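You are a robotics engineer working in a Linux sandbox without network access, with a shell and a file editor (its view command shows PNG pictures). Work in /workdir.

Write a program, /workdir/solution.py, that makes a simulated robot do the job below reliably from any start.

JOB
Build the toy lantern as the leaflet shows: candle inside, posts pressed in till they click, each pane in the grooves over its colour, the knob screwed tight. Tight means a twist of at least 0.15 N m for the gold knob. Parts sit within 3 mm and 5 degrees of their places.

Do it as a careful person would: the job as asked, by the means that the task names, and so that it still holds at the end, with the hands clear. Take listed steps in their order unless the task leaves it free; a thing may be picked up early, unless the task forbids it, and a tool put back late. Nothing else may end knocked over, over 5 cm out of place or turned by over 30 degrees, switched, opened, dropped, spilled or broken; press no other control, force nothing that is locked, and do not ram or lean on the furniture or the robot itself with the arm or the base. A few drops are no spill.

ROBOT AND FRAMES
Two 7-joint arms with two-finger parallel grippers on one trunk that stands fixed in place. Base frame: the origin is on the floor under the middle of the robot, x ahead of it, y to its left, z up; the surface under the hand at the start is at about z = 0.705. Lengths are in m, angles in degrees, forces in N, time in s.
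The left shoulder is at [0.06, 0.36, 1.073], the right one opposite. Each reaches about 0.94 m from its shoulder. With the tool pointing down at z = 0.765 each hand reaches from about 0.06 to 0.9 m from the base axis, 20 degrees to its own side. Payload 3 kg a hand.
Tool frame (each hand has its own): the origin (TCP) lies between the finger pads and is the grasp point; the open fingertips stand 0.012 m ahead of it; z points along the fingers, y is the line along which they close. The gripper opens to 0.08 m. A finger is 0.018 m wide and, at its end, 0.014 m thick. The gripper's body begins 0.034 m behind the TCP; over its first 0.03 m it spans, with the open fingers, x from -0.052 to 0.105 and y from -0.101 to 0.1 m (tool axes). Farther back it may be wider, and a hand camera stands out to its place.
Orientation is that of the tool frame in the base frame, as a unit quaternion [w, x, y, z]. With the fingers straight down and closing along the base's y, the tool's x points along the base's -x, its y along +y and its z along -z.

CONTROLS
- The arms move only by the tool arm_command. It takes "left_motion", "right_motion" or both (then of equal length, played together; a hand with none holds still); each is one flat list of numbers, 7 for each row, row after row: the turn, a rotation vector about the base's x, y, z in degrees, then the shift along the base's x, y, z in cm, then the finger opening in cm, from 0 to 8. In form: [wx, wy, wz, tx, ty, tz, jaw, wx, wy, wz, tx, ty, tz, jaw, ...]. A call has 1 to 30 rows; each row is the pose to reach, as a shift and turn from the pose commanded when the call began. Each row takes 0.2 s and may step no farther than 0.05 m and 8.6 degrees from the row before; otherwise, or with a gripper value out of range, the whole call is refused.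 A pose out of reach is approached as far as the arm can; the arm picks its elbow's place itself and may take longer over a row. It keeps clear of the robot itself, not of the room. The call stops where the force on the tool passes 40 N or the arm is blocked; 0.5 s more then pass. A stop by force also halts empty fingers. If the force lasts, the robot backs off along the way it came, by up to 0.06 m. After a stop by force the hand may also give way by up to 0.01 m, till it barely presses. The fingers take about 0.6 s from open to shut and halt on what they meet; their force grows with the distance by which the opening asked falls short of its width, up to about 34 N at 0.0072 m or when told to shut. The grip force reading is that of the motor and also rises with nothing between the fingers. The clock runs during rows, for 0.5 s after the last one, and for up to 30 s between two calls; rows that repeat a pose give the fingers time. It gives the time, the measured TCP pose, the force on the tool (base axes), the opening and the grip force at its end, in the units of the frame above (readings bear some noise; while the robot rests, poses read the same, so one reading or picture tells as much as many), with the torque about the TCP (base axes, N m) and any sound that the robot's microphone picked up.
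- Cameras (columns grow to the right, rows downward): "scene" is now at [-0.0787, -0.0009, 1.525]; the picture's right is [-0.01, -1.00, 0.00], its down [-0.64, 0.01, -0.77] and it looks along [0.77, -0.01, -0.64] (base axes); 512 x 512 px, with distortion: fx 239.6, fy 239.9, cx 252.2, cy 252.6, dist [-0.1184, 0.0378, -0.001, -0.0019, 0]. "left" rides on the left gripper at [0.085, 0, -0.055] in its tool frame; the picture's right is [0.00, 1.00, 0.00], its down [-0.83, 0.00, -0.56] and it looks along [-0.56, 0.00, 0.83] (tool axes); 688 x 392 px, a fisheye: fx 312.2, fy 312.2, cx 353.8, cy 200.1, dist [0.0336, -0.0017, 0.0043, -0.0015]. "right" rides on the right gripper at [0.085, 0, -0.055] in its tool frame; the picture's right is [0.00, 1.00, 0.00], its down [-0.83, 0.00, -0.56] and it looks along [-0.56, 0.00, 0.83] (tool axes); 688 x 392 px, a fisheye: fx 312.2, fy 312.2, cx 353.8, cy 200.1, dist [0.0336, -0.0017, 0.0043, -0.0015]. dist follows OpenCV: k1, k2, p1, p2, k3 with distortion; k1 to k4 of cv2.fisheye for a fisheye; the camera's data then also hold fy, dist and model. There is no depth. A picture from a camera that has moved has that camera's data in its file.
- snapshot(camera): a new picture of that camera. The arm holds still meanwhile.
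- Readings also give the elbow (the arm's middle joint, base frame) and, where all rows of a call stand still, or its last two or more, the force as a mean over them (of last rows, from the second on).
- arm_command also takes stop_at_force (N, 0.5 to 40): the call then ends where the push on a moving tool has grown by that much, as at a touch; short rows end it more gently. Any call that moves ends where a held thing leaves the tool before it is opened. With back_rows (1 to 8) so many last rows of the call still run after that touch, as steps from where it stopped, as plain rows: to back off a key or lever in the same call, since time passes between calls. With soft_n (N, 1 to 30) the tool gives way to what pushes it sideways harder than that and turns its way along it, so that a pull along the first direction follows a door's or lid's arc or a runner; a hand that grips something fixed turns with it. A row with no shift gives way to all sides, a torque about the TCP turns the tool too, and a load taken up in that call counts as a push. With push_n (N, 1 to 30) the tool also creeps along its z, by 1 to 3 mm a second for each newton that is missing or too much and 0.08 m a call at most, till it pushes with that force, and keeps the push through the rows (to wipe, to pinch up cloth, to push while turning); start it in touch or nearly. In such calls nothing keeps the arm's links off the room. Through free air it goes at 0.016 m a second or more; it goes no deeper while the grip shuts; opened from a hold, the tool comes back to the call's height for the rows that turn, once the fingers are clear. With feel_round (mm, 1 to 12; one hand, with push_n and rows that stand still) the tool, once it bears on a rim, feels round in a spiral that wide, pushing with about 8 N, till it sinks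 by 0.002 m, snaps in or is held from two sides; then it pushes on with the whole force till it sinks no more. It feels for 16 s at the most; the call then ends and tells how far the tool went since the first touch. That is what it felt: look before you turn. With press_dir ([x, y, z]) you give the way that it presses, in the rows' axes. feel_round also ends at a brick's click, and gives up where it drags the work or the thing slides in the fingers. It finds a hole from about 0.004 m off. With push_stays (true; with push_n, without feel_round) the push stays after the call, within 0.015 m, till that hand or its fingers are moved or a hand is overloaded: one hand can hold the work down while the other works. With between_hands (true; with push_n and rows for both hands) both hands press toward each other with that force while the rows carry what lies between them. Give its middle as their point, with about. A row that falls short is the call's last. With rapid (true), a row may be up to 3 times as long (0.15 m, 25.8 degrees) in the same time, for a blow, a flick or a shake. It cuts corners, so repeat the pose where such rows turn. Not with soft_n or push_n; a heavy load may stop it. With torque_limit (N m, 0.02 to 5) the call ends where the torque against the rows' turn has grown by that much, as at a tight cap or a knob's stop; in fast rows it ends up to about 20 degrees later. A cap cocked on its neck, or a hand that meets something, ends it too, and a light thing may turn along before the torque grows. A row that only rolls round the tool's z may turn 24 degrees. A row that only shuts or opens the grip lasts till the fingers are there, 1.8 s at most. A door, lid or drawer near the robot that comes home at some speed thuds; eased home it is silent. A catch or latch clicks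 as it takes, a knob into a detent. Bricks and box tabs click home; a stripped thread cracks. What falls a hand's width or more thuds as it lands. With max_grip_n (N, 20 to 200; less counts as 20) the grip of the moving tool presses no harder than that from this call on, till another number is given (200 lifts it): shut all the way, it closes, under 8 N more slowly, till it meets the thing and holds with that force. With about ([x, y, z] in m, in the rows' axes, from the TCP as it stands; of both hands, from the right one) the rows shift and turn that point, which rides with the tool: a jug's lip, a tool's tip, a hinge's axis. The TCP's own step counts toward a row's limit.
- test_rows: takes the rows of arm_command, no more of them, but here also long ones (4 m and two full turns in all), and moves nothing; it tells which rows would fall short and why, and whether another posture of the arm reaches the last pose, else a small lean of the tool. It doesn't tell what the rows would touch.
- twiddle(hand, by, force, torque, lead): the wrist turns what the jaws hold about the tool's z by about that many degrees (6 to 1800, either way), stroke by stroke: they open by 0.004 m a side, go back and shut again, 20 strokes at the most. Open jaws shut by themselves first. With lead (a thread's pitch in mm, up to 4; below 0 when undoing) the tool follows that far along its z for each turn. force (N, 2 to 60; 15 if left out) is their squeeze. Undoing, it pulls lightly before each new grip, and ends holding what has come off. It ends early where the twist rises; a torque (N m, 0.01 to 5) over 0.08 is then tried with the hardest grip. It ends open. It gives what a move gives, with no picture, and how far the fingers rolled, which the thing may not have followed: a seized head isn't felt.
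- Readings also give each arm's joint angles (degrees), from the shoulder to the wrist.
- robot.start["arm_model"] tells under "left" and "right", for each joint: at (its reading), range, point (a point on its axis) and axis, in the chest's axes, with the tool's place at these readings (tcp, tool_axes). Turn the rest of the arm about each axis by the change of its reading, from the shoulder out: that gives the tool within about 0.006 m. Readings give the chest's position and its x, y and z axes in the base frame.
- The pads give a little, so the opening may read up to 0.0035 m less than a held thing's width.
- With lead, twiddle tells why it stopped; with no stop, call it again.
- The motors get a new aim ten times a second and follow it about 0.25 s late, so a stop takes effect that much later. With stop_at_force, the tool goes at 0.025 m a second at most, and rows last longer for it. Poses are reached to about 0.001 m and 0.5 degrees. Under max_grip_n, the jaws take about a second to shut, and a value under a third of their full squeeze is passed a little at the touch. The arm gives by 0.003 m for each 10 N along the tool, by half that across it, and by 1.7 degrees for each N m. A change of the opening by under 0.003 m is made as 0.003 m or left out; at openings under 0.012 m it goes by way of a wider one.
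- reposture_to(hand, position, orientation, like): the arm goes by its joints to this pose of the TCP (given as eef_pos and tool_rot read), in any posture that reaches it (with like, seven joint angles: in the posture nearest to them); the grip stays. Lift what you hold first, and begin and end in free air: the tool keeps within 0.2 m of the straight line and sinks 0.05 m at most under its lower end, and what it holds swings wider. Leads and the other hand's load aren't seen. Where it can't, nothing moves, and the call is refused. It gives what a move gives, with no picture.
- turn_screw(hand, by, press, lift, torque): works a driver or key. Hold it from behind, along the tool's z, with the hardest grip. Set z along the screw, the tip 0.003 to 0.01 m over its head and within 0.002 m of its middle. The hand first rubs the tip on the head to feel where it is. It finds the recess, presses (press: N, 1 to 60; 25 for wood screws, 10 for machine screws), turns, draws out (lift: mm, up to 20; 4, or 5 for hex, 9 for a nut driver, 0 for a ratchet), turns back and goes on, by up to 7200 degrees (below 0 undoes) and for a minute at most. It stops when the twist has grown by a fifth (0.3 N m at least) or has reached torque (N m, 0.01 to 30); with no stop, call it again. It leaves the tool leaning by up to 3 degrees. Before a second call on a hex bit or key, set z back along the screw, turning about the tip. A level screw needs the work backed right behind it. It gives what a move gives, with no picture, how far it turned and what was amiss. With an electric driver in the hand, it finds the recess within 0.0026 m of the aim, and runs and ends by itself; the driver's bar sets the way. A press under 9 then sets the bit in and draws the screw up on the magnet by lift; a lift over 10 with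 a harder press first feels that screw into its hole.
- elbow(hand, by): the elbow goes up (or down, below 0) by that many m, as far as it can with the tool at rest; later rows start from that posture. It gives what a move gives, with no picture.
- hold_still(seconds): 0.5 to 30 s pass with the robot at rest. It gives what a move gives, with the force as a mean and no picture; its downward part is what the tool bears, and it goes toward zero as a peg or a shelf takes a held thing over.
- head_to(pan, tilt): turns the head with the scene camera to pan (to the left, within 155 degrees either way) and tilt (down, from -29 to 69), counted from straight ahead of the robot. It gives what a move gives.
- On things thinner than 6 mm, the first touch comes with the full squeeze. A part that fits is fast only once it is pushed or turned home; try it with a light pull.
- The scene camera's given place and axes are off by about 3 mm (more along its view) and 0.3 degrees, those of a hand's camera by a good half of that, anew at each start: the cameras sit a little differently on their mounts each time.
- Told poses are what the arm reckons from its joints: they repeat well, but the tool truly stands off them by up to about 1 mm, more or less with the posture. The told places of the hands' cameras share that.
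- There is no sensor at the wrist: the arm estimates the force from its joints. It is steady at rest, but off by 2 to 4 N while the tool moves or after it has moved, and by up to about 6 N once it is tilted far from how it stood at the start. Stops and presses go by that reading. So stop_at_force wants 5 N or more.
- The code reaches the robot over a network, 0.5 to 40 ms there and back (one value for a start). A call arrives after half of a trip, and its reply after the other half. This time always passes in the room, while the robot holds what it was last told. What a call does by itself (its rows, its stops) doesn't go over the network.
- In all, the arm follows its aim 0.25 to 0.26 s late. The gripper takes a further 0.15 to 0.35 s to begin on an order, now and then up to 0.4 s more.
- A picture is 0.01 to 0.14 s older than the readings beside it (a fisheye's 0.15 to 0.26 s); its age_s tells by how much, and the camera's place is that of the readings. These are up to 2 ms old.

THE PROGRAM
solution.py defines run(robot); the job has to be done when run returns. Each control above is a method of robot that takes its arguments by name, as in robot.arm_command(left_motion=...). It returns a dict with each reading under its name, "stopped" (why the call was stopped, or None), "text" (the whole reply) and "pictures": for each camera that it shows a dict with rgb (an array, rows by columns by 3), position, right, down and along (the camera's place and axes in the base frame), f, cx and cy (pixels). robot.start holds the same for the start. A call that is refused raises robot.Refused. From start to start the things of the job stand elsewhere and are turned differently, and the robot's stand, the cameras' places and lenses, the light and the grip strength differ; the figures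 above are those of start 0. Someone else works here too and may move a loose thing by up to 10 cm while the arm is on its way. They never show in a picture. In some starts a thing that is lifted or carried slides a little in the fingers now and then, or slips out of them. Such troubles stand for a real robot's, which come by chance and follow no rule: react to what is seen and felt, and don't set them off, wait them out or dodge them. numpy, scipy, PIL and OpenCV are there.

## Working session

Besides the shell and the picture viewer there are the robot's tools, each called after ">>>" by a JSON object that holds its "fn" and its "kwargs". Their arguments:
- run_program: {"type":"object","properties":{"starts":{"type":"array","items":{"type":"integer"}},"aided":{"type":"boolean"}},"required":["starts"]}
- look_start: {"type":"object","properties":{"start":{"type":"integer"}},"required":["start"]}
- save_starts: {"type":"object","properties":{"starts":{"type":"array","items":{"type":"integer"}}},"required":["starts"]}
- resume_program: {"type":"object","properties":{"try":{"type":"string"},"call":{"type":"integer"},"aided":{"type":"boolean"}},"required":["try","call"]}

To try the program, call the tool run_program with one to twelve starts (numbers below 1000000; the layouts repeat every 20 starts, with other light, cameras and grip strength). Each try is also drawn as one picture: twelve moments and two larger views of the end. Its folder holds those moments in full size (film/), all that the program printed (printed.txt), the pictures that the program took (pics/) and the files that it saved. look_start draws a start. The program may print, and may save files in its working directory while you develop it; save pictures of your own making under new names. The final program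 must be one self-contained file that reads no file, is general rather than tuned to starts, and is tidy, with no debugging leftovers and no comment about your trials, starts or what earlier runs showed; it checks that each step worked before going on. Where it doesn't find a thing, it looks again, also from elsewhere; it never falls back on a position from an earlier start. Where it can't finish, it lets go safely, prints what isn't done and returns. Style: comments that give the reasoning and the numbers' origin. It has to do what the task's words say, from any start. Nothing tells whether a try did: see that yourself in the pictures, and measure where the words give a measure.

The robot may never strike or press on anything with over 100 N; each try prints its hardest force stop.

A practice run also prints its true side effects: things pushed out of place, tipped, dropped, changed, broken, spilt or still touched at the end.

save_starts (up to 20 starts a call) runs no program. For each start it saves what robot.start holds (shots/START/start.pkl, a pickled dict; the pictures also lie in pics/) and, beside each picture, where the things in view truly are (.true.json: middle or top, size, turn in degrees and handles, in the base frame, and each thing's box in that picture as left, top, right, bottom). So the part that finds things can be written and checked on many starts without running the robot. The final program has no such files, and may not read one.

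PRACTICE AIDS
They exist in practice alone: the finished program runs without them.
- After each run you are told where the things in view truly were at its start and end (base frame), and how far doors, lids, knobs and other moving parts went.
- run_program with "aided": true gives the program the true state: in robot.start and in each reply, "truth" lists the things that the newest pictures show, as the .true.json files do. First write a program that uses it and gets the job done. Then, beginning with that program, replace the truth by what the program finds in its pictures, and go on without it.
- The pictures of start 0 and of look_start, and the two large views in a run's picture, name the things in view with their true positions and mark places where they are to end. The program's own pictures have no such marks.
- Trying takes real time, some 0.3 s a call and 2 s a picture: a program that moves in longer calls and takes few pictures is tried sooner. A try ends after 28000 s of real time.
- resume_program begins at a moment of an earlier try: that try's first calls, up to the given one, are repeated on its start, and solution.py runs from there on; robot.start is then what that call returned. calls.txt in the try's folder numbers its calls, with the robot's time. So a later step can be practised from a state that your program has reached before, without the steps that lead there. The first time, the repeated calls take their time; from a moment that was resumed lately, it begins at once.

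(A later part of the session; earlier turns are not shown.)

```bash
cd /workdir && ls && ls old runs | head -80 && wc -l src/*.py && cat dev/build.sh
```

```text
__pycache__
dev
old
pics
runs
shots
solution.py
src
start0
tools_show.py
old:
solution_038.py
src_020
src_026
src_028
src_029
src_031
src_035
src_036
src_039
src_049
src_052

runs:
002_start2
003_start2
004_start2
004_start5
005_start2
006_start2
007_start2
008_start2
009_start2
010_start2
011_start2
012_start2
013_start2
014_start2
015_start0
016_start21
016_start23
016_start24
016_start25
016_start26
016_start27
016_start28
016_start29
016_start30
016_start31
017_start40
017_start43
018_start40
018_start43
019_start43
020_start44
020_start45
020_start46
020_start47
020_start48
020_start49
020_start56
020_start63
021_start47
022_start101
022_start103
022_start116
023_start101
023_start103
023_start116
024_start101
024_start102
024_start103
024_start104
024_start105
024_start106
024_start107
024_start119
025_start200
025_start202
025_start204
025_start205
025_start208
025_start210
026_start200
027_start220
027_start222
027_start225
027_start228
028_start301
028_start302
  411 src/a_geom.py
   91 src/b_parts.py
  323 src/c_hand.py
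  399 src/d_scene.py
  656 src/e_job.py
 1880 total
#!/bin/bash
cd /workdir
if [ "$1" = final ]; then cat src/*.py > solution.py; else cat src/*.py dev/hooks.py $1 > solution.py; fi
python3 -m py_compile solution.py
```

```bash
cd /workdir && cat src/a_geom.py src/b_parts.py
```

```text
import contextlib
import functools
import itertools

import cv2
import numpy as np
from scipy.spatial import ConvexHull
from scipy.spatial.transform import Rotation

MM = 0.001
UP = np.array([0.0, 0.0, 1.0])
DOWN = np.diag([-1.0, 1.0, -1.0])  # the tool's axes with the fingers down, closing along y
TABLE_Z = 0.705
WOOD = (0.13, 0.36)  # log ratios red/green and green/blue of table and trays, against the gripper's grey
CAMERA_IN_TOOL = np.array([0.085, 0.0, -0.055])


# ---------------------------------------------------------------- poses (4 x 4 matrices)

def turn(x=0.0, y=0.0, z=0.0):
    """Rotation matrix of a rotation vector given in degrees."""
    return cv2.Rodrigues(np.radians([x, y, z]).astype(float))[0]


def turn_of(rotation):
    """Rotation vector, in degrees, of a rotation matrix."""
    return Rotation.from_matrix(rotation).as_rotvec(degrees=True)


def pose(position=(0, 0, 0), rotation=np.eye(3)):
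    matrix = np.eye(4)
    matrix[:3, :3] = rotation
    matrix[:3, 3] = position
    return matrix


def nudge(six):
    """Pose of three shifts (m) and three turns (degrees)."""
    return pose(six[:3], turn(*six[3:]))


def inverse(matrix):
    return pose(-matrix[:3, :3].T @ matrix[:3, 3], matrix[:3, :3].T)


def carry(matrix, points):
    return np.asarray(points, float) @ matrix[:3, :3].T + matrix[:3, 3]


def shifted(matrix, shift):
    """The pose moved along the base's axes."""
    return pose(matrix[:3, 3] + shift, matrix[:3, :3])


def yaw_of(matrix):
    return np.degrees(np.arctan2(matrix[1, 0], matrix[0, 0]))


def tilt_of(matrix):
    return np.degrees(np.arccos(np.clip(matrix[2, 2], -1, 1)))


def apart(one, other):
    """The distance between two poses, seen from above."""
    return np.linalg.norm((one - other)[:2, 3])


def alike(one, other, distance, degrees=np.inf):
    change = inverse(one) @ other
    return np.linalg.norm(change[:3, 3]) < distance and np.linalg.norm(turn_of(change[:3, :3])) < degrees


def wrap(angle, period=360.0):
    return (angle + period / 2) % period - period / 2


def unit(vector):
    vector = np.asarray(vector, float)
    return vector / (np.linalg.norm(vector, axis=-1, keepdims=True) + 1e-12)


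# ---------------------------------------------------------------- shapes

class Piece:
    """A convex piece of one colour, from its corner points in mm."""

    def __init__(self, colour, points):
        self.colour = colour
        self.points = np.asarray(points, float) * MM
        self.faces = np.unique(ConvexHull(self.points).equations.round(9), axis=0)

    def distance(self, points):
        """How far points lie outside the piece (below 0: inside); too short off its corners."""
        return (points @ self.faces[:, :3].T + self.faces[:, 3]).max(axis=-1)

    def blocks(self, eye, points, margin, beyond):
        """Which sight lines from eye to points pass through the piece, grown by margin.

        With beyond, a hit behind the point counts too."""
        normals = self.faces[:, :3]
        slack = margin - self.faces[:, 3] - normals @ eye
        rate = (points - eye) @ normals.T
        reach = slack / np.where(np.abs(rate) < 1e-12, 1e-12, rate)
        enter = np.where(rate < 0, reach, 0).max(axis=1)
        leave = np.where(rate >= 0, reach, np.inf).min(axis=1)
        return (enter < leave) & (beyond | (enter < 1))


def box(colour, xs, ys, zs):
    return Piece(colour, [(x, y, z) for x in xs for y in ys for z in zs])


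def lathe(colour, *rings):
    """A round piece through the given (radius, height) rings."""
    angles = np.linspace(0, 2 * np.pi, 32, endpoint=False)
    return Piece(colour, [(r * np.cos(a), r * np.sin(a), z) for r, z in rings for a in angles])


def fingers(opening):
    """The gripper's body, drawn generously, and both fingers in the tool frame, as things that hide the view."""
    pieces = [box("hand", (-52, 45), (-101, 101), (-64, -34))]
    for side in (-1, 1):
        y = opening / MM / 2
        pieces.append(box("hand", (-10, 10), (side * (y - 1), side * (y + 15)), (-12, 12.5)))
        pieces.append(Piece("hand", [(x, side * (y + dy), z) for x in (-12, 12) for dy, z in
                                     ((5, -8), (16, -2), (22, -36), (48, -36), (42, -20))]))
    return pieces


# ---------------------------------------------------------------- pictures

def ramp(value, low, high):
    return np.clip((value - low) / (high - low), 0, 1)


class View:
    """One picture of a hand's camera, with the lens and the camera's told place."""

    def __init__(self, picture, opening, mount):
        axes = np.array([picture["right"], picture["down"], picture["along"]], float).T
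        self.told = pose(picture["position"], Rotation.from_matrix(axes).as_matrix())
        self.focal = np.array([picture["f"], picture["fy"]], float)
        self.centre = np.array([picture["cx"], picture["cy"]], float)
        self.lens = np.array(picture["dist"], float)
        self.set_mount(mount)
        self.tool = self.told @ inverse(TOLD_MOUNT)
        self.hand = [(piece, self.tool) for piece in fingers(opening)]
        # The gripper's grey body fills the two lower corners of every picture: dividing by it
        # takes out exposure and colour cast.
        rgb = picture["rgb"].astype(np.float32) + 2
        grey = np.median(np.concatenate([rgb[-14:-2, 30:70], rgb[-14:-2, -58:-28]], 1), (0, 1))
        self.rgb = cv2.GaussianBlur(rgb / grey.astype(np.float32), (0, 0), 0.6)
        self.rgb *= self.tint()
        self.masks = {}

    def tint(self):
        """The factors that give the table's wood its usual colour: a window's light may fall on it
        and not on the gripper."""
        steps = np.linspace(-0.25, 0.25, 41)
        points = np.dstack(np.meshgrid(self.eye[0] + steps, self.eye[1] + steps, [TABLE_Z])).reshape(-1, 3)
        pixels = self.project(points)
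        logs = np.log(sample(self.rgb, pixels[None])[0][self.within(pixels) & ~self.hidden(points, ())])
        off = -np.diff(logs, axis=1) - WOOD
        off = off[(np.linalg.norm(off, axis=1) < 0.3) & (logs.max(axis=1) > -1.1)]
        red, blue = np.median(off, axis=0) if len(off) > 50 else (0, 0)
        return np.exp([-red, 0, blue]).astype(np.float32)

    def set_mount(self, mount):
        self.camera = self.told @ nudge(mount)
        self.eye = self.camera[:3, 3]

    def mask(self, colour):
        """How much (0 to 1) each pixel is of this colour.

        The limits, in log ratios, run halfway between the wood and each paint."""
        if colour not in self.masks:
            logs = np.log(cv2.GaussianBlur(self.rgb, (0, 0), 0.7))
            rg, gb = logs[..., 0] - logs[..., 1], logs[..., 1] - logs[..., 2]
            light = logs.max(axis=2)
            lit = ramp(light, -1.7, -1.3)
            if colour == "red":
                mask = ramp(rg - 0.6 * gb, 0.12, 0.32) * lit
            elif colour == "yellow":
                mask = ramp(gb, 0.58, 0.78) * ramp(rg, -0.15, 0) * ramp(rg, 0.75, 0.55) * lit
            elif colour == "green":
                mask = ramp(rg, -0.2, -0.45) * ramp(gb, 0.15, 0.35) * lit
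            elif colour == "white":
                mask = ramp(gb + rg, 0.40, 0.27) * ramp(gb, -0.3, -0.15) * ramp(light, -1, -0.7)
            elif colour == "black":  # darker and bluer than all round it: shaded wood is as dark as a post's glossy side
                around = cv2.morphologyEx(light, cv2.MORPH_CLOSE, np.ones((61, 61)))
                mask = ramp(around - light - gb, -0.15, 1.1) * ramp(np.hypot(rg, gb), 1.0, 0.75)
            else:  # a pane: red and yellow, the one printed on the other
                mask = np.maximum(self.mask("red"), ramp(gb + rg, 0.85, 1.05) * ramp(rg, -0.15, 0) * lit)
            self.masks[colour] = mask.astype(np.float32)
        return self.masks[colour]

    def project(self, points, camera=None):
        """Pixels of base-frame points (cv2.fisheye's model)."""
        camera = self.camera if camera is None else camera
        local = (np.asarray(points, float) - camera[:3, 3]) @ camera[:3, :3]
        radius = np.hypot(local[..., 0], local[..., 1]) + 1e-12
        angle = np.minimum(np.arctan2(radius, local[..., 2]), 1.5)
        bent = angle * np.polyval([*self.lens[::-1], 1], angle ** 2)
        return local[..., :2] * (bent / radius)[..., None] * self.focal + self.centre

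    def within(self, pixels, border=4):
        """Which pixels lie in the picture and inside the lens's dark rim (1.08 f from the middle)."""
        height, width = self.rgb.shape[:2]
        inside = (pixels > border).all(-1) & (pixels < np.array([width, height]) - 1 - border).all(-1)
        return inside & (np.linalg.norm((pixels - self.centre) / self.focal, axis=-1) < 1.08)

    def hidden(self, points, others, colour=None):
        """Which points are hidden by the hand or other pieces, or lie before their own colour."""
        result = np.zeros(len(points), bool)
        for piece, place in [*self.hand, *others]:
            back = inverse(place)
            same = piece.colour == colour or (colour == "pane" and piece.colour == "red")
            result |= piece.blocks(carry(back, self.eye), carry(back, points), 0.5 * MM, same)
        return result


def sample(image, pixels):
    pixels = pixels.astype(np.float32)
    return cv2.remap(image, pixels[..., 0], pixels[..., 1], cv2.INTER_LINEAR,
                     borderMode=cv2.BORDER_REPLICATE)


# The hand cameras look 34.17 degrees (0.5617 : 0.8273) off the tool's z, toward the fingers.
TOLD_MOUNT = pose(CAMERA_IN_TOOL, turn(y=-34.17) @ turn(z=90))


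# ---------------------------------------------------------------- fitting shapes to pictures

def outline(view, piece, place, spacing=3.0):
    """Points on the piece's outline (own frame), their pixels and outward directions."""
    world = carry(place, piece.points)
    sight = unit(world - view.eye)
    ahead = unit(sight.mean(axis=0))
    across = unit(np.cross(ahead, view.camera[:3, 1]))
    flat = sight @ np.array([across, np.cross(ahead, across)]).T / np.maximum(sight @ ahead, 0.05)[:, None]
    ring = cv2.convexHull((flat * 1000).astype(np.float32), returnPoints=False)[:, 0]
    ring = np.append(ring, ring[0])
    along = np.append(0, np.cumsum(np.linalg.norm(np.diff(sight[ring], axis=0), axis=1)))
    stops = np.linspace(0, along[-1], int(np.clip(along[-1] * view.focal[0] / spacing, 12, 150)), endpoint=False)
    edge = np.searchsorted(along, stops, side="right") - 1
    share = ((stops - along[edge]) / np.diff(along)[edge])[:, None]
    start, end = piece.points[ring[edge]], piece.points[ring[edge + 1]]
    points = start + share * (end - start)
    pixels = view.project(carry(place, points))
    tangent = unit(view.project(carry(place, points + 0.01 * (end - start))) - pixels)
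    normal = tangent[:, ::-1] * [1, -1]
    inward = view.project(carry(place, points + 0.01 * (piece.points.mean(axis=0) - points))) - pixels
    normal *= -np.sign((normal * inward).sum(axis=1))[:, None]
    return points, pixels, normal


def match_edges(view, shape, place, reach, others):
    """For each visible outline point, the nearby pixel where its colour really ends."""
    found = []
    steps = np.arange(-reach - 3.5, reach + 3.6, 0.5)
    for piece in shape:
        if piece.colour is None:
            continue
        points, pixels, normal = outline(view, piece, place)
        rest = [(other, place) for other in shape if other is not piece]
        keep = view.within(pixels) & ~view.hidden(carry(place, points), [*rest, *others], piece.colour)
        if not keep.any():
            continue
        points, pixels, normal = points[keep], pixels[keep], normal[keep]
        line = pixels[:, None] + steps[:, None] * normal[:, None]
        side = (normal[:, ::-1] * [1, -1])[:, None]
        colours = sum(sample(view.rgb, line + k * side) for k in (-1, 0, 1)) / 3
        inside = sample(view.mask(piece.colour), line)
        slope = np.linalg.norm(colours[:, 2:] - colours[:, :-2], axis=2)[:, 5:-5]
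        own = np.maximum(inside[:, 1:-13], inside[:, 4:-10])
        beyond = np.minimum(inside[:, 10:-4], inside[:, 13:-1])
        peak = (slope[:, 1:-1] >= slope[:, :-2]) & (slope[:, 1:-1] > slope[:, 2:])
        change = np.maximum(own - beyond, 0)
        merit = peak * change * slope[:, 1:-1] * np.exp(-0.7 * (steps[7:-7] / reach) ** 2)
        rows, best = np.arange(len(points)), merit.argmax(axis=1)
        before, top, after = (slope[rows, best + k] for k in range(3))
        fine = np.clip(0.5 * (before - after) / np.minimum(before - 2 * top + after, -1e-9), -1, 1)
        offset = steps[7:-7][best] + 0.5 * fine
        good = (merit[rows, best] > 0) & (change[rows, best] > 0.3)
        found.append(np.column_stack([points, pixels + offset[:, None] * normal, normal, good]))
    return np.concatenate(found) if found else np.zeros((0, 8))


def misses(view, edges, place, camera=None):
    """Distances in pixels, across the outline, from the model's points to the edges found."""
    return ((view.project(carry(place, edges[:, :3]), camera) - edges[:, 3:5]) * edges[:, 5:7]).sum(axis=1)


def robust_solve(residuals, x, spread, scale):
    """Gauss-Newton with Cauchy weights; spread is each unknown's expected size (0 fixes it).

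    Neighbouring edge points err together, so each counts as if it were 1 px uncertain."""
    free = np.flatnonzero(spread)
    x = x.copy()
    for _ in range(4):
        now = residuals(x)
        slopes = np.column_stack([(residuals(x + 1e-3 * spread * (np.arange(len(x)) == k)) - now) * 1e3
                                  for k in free])
        weighted = slopes.T / (1 + (now / scale) ** 2)
        x[free] -= spread[free] * np.linalg.solve(weighted @ slopes + np.eye(len(free)),
                                                  weighted @ now + x[free] / spread[free])
    return x


def fit(shape, guess, views, spread, reaches=(12, 6, 3, 2), others=()):
    """Refine a pose on the pictures' edges. Returns it with the share of the outline that fits.

    spread: how far the guess may be off along (mm) and about (degrees) the part's own axes."""
    spread = np.array(spread, float) * [MM, MM, MM, 1, 1, 1]
    x = np.zeros(6)
    for reach in reaches:
        every = [match_edges(view, shape, guess @ nudge(x), reach, others) for view in views]
        edges = [each[each[:, 7] > 0] for each in every]
        if sum(map(len, edges)) < 8:
            return guess, 0.0

        def residuals(six):
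            place = guess @ nudge(six)
            return np.concatenate([misses(view, each, place) for view, each in zip(views, edges)])

        x = robust_solve(residuals, x, spread, reach / 4)
    return guess @ nudge(x), (np.abs(residuals(x)) < 1.2).sum() / sum(map(len, every))


# ---------------------------------------------------------------- searching

GRID = 4 * MM  # three to four pixels in the pictures taken from survey height
TABLE_CELLS = np.arange(0.20, 0.86, GRID), np.arange(-0.66, 0.70, GRID)


def sighted(view, known):
    """The pixels that show neither the lens's rim nor the gripper nor one of the known pieces."""
    height, width = view.rgb.shape[:2]
    free = view.within(np.dstack(np.meshgrid(np.arange(width), np.arange(height))), 1).astype(np.float32)
    for piece, place in [*view.hand, *known]:
        cv2.fillPoly(free, [outline(view, piece, place)[1].round().astype(np.int32)], 0)
    return free


def cast(views, colour, heights, known=()):
    """How much of this colour the views show, in the mean, in each cell over the table at these heights."""
    cells = np.dstack(np.meshgrid(*TABLE_CELLS, [0.0], indexing="ij")).reshape(*map(len, TABLE_CELLS), 3)
    total, seen = np.zeros((2, *cells.shape[:2], len(heights)), np.float32)
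    for view in views:
        clear = sighted(view, known)
        for level, height in enumerate(heights):
            pixels = view.project(cells + height * UP)
            weight = sample(clear, pixels)
            total[..., level] += weight * sample(view.mask(colour), pixels)
            seen[..., level] += weight
    return total / np.maximum(seen, 1)


def candidates(shape, views, height, rotations, count, known=()):
    """The poses at this height that look most like the shape, best first.

    The views' colours are cast onto level slices through the shape; a pose scores by how much
    more of the right colour lies inside the shape than in a band round it."""
    steps = np.arange(-24, 25) * GRID  # wide enough for the square roof's corners
    stencil = np.dstack(np.meshgrid(steps, steps, [0.0], indexing="ij")).reshape(49, 49, 3)
    scores = np.zeros((len(rotations), *map(len, TABLE_CELLS)), np.float32)
    colours = {piece.colour for piece in shape} - {None}
    for colour in colours:
        pieces = [piece for piece in shape if piece.colour == colour]
        tall = np.concatenate([piece.points for piece in pieces]) @ rotations[0][2]
        levels = np.linspace(tall.min(), tall.max(), int(np.clip(np.ptp(tall) / (6 * MM), 1, 5)) + 2)[1:-1]
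        slices = np.moveaxis(cast(views, colour, height + levels, known), 2, 0)
        for score, rotation in zip(scores, rotations):
            gap = np.array([np.min([piece.distance((stencil + level * UP) @ rotation) for piece in pieces], axis=0)
                            for level in levels])
            inside, band = gap < 1.5 * MM, (gap > 4 * MM) & (gap < 12 * MM)
            for picture, kernel in zip(slices, inside / inside.sum() - band / band.sum()):
                score += cv2.filter2D(picture, -1, kernel / len(colours), borderType=cv2.BORDER_CONSTANT)
    best, which = scores.max(axis=0), scores.argmax(axis=0)
    peaks = np.argwhere((best == cv2.dilate(best, np.ones((11, 11)))) & (best > 0.08))
    peaks = sorted(map(tuple, peaks), key=lambda peak: -best[peak])[:count]
    return [pose([TABLE_CELLS[0][i], TABLE_CELLS[1][j], height], rotations[which[i, j]]) for i, j in peaks]


def tumbled(piece, now, before, count):
    """Like candidates, for a block at any tilt and up to 0.14 m over the table.

    now and before are views, each with the pieces known in them. Only other colour counts, and only where
    it is new. Of 2000 random turns one lies within about 8 degrees of the block's."""
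    margin = 24  # cells, enough for half a pane's diagonal and its band
    now, before = (cast(views, piece.colour, TABLE_Z + GRID * np.arange(35), known) ** 2 for views, known in (now, before))
    volume = np.pad(np.maximum(now - before, 0), margin)
    seeds = 2 * np.argwhere(cv2.blur(volume, (5, 5))[::2, ::2, ::2] > 0.15)
    centres = np.array([TABLE_CELLS[0][0], TABLE_CELLS[1][0], TABLE_Z]) + (seeds - margin) * GRID
    middle, half = piece.points.mean(axis=0), np.ptp(piece.points, axis=0) / 2
    random = np.random.default_rng(0)
    points = random.uniform(-1, 1, (4000, 3)) * (half + 12 * MM)
    points = points[(np.abs(points) > half - 10 * MM).sum(axis=1) > 1]  # near the edges: a print covers the middle
    gap = piece.distance(points + middle)
    points = np.concatenate([points[gap < 0][:50], points[gap > 6 * MM][:70]])
    weights = np.repeat([1 / 50, -1 / 70], [50, 70]).astype(np.float32)
    strides = np.array(volume.strides) // volume.itemsize
    rotations = Rotation.from_quat(random.normal(size=(2000, 4))).as_matrix()
    scores = np.array([volume.take((seeds @ strides)[:, None] + (points @ each.T / GRID).round().astype(int) @ strides)
                       @ weights for each in rotations])
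    best, which, places = scores.max(axis=0), scores.argmax(axis=0), []
    while len(places) < count and best.max(initial=0) > 0.08:
        seed = best.argmax()
        places.append(pose(centres[seed], rotations[which[seed]]) @ pose(-middle))
        best[np.linalg.norm(centres - centres[seed], axis=1) < 15 * MM] = 0
    return places


# ---------------------------------------------------------------- the parts
# Sizes in mm, measured in calibrated close-up pictures. Each part's origin is the middle of the
# face that it stands on (the base's: of its top face), with z up.

TRAY_Z = TABLE_Z + 5 * MM
BASE_Z = TABLE_Z + 24 * MM
RACK_Z = TABLE_Z + 21 * MM
FLOORS = (TABLE_Z, TRAY_Z)
CORNERS = [(-1, -1), (1, -1), (1, 1), (-1, 1)]


class Kind:
    """A kind of part and how it is handled. Lengths are given in mm.

    period: the turn about z after which it looks the same (0: round); floors: heights that it may
    stand at; grasp: the TCP's height over its origin; width: between the shut fingers; lean: how far
    the tool can lean against it without touching it elsewhere; entry: its height over its seat at
    which it meets its hole, groove or rod; short: how far over its seat it is let go."""

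    def __init__(self, name, shape, period=0, floors=FLOORS, grasp=0, width=0, lean=60, entry=0, short=0):
        self.name, self.shape, self.period, self.floors, self.lean = name, shape, period, floors, lean
        self.grasp, self.width, self.entry, self.short = grasp * MM, width * MM, entry * MM, short * MM
        self.points = np.concatenate([piece.points for piece in shape])
        self.top = self.points[:, 2].max()
        self.middle = pose(shape[0].points[:, 2].max() / 2 * UP)
        self.twins = (self,)  # the kinds of the same shape
        corners = shape[0].points
        points = np.random.default_rng(0).uniform(corners.min(axis=0), corners.max(axis=0), (1000, 3))
        self.cloud = points[shape[0].distance(points) < 0]  # throughout its first piece


BASE = Kind("base", [piece for s in (-1, 1) for piece in (box("red", (-30, 30), (s * 31, s * 53), (0, 0.01)),
                                                          box("yellow", (s * 31, s * 53), (-30, 30), (0, 0.01)))]
            + [box(None, (-60, 60), (-60, 60), (-24, -3)), lathe(None, (22.5, 0), (22.5, 6))],
            period=180, floors=(BASE_Z,))
CANDLE = Kind("candle", [lathe("white", (18, 0), (18, 28.5), (16.7, 29.7)),
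                         lathe("yellow", (2.5, 30), (4.6, 35), (0.5, 48))], grasp=22, width=35.5, entry=6)
POST = Kind("post", [box("black", (-8.8, 8.8), (-8.8, 8.8), (0.2, 99.8)), lathe(None, (3.5, 100), (3.5, 108)),
                     box(None, (-4.5, 4.5), (-4.5, 4.5), (-12, 0))],
            period=90, floors=(RACK_Z,), grasp=82, width=18, lean=45, entry=12)
RED_PANE, YELLOW_PANE = (Kind(colour + " pane", [box("pane", (-36.5, 36.5), (-2, 2), (0, 98))], period=180,
                              floors=(TRAY_Z,), grasp=80, width=4, lean=30, entry=100)
                         for colour in ("red", "yellow"))
ROOF = Kind("square roof", [Piece("red", [(a * r, b * r, z) for a, b in CORNERS for r, z in ((62, 0), (62, 10), (15, 30))]),
                            lathe("red", (15, 30), (15, 42)), lathe(None, (4, 42), (4, 97))],
            period=90, grasp=70, width=8, lean=30, entry=8)
# The rod's tip would meet the gripper before the bead is home: it slides the last 8 mm by itself.
BEAD = Kind("bead", [lathe("green", (12, 0), (14, 2), (14, 14), (12, 16))], grasp=16, width=27, entry=55, short=8)
ROUND_ROOF = Kind("round roof", [lathe("red", (38, 3), (12, 18)), lathe("red", (12, 18), (12, 28))],
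                  grasp=32, width=23, lean=45, entry=39)
KNOB = Kind("knob", [lathe("yellow", (13.1, 0.5), (14, 4), (14, 14), (11.2, 19), (7.5, 21.5), (3, 23))],
            grasp=14, width=27.5, entry=11)
PANES = RED_PANE.twins = YELLOW_PANE.twins = (RED_PANE, YELLOW_PANE)


def seat(x, y, z, yaw=0):
    return pose(np.array([x, y, z]) * MM, turn(z=yaw))


# The leaflet's steps in its order, each with the part's place on the base. The base's red fields
# lie at its y = 42 and -42 mm, the yellow ones at its x.
STEPS = [(CANDLE, seat(0, 0, 0)),
         *[(POST, seat(42 * a, 42 * b, 0)) for a, b in CORNERS],
         (RED_PANE, seat(0, 42, 0)), (RED_PANE, seat(0, -42, 0)),
         (YELLOW_PANE, seat(42, 0, 0, 90)), (YELLOW_PANE, seat(-42, 0, 0, 90)),
         (ROOF, seat(0, 0, 100)), (BEAD, seat(0, 0, 142)), (ROUND_ROOF, seat(0, 0, 158)), (KNOB, seat(0, 0, 186))]


def tray(middle):
    """The rim of a tray (300 x 270 mm, 17 mm high) round this middle."""
    x, y = middle
    return [box(None, (x + s * 130, x + s * 135), (y - 150, y + 150), (0, 17)) for s in (-1, 1)] + \
           [box(None, (x - 135, x + 135), (y + s * 145, y + s * 150), (0, 17)) for s in (-1, 1)]


# Each tray with its rack, from the middle of the row of parts that stands in it.
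POST_TRAY = tray((-60, 0)) + [box(None, (-20, 20), (-118, 118), (0, 20))]
PANE_TRAY = tray((0, -80)) + [box(None, (x - 8, x + 8), (-32, 32), (0, 23)) for x in (-90, -30, 30, 90)]
# The leaflet, 420 mm wide, leans back on its stand by 28 degrees; from the middle of its lower edge.
LEAFLET = [Piece("white", [(x + 0.53 * z, y, z) for x in (0, 2) for y in (-210, 210) for z in (0, 265)])]


def moved(shape, place):
    """The shape's pieces, set at this pose."""
    return [Piece(piece.colour, carry(place, piece.points) / MM) for piece in shape]


def placed(shape, place):
    return [(piece, place) for piece in shape]
```

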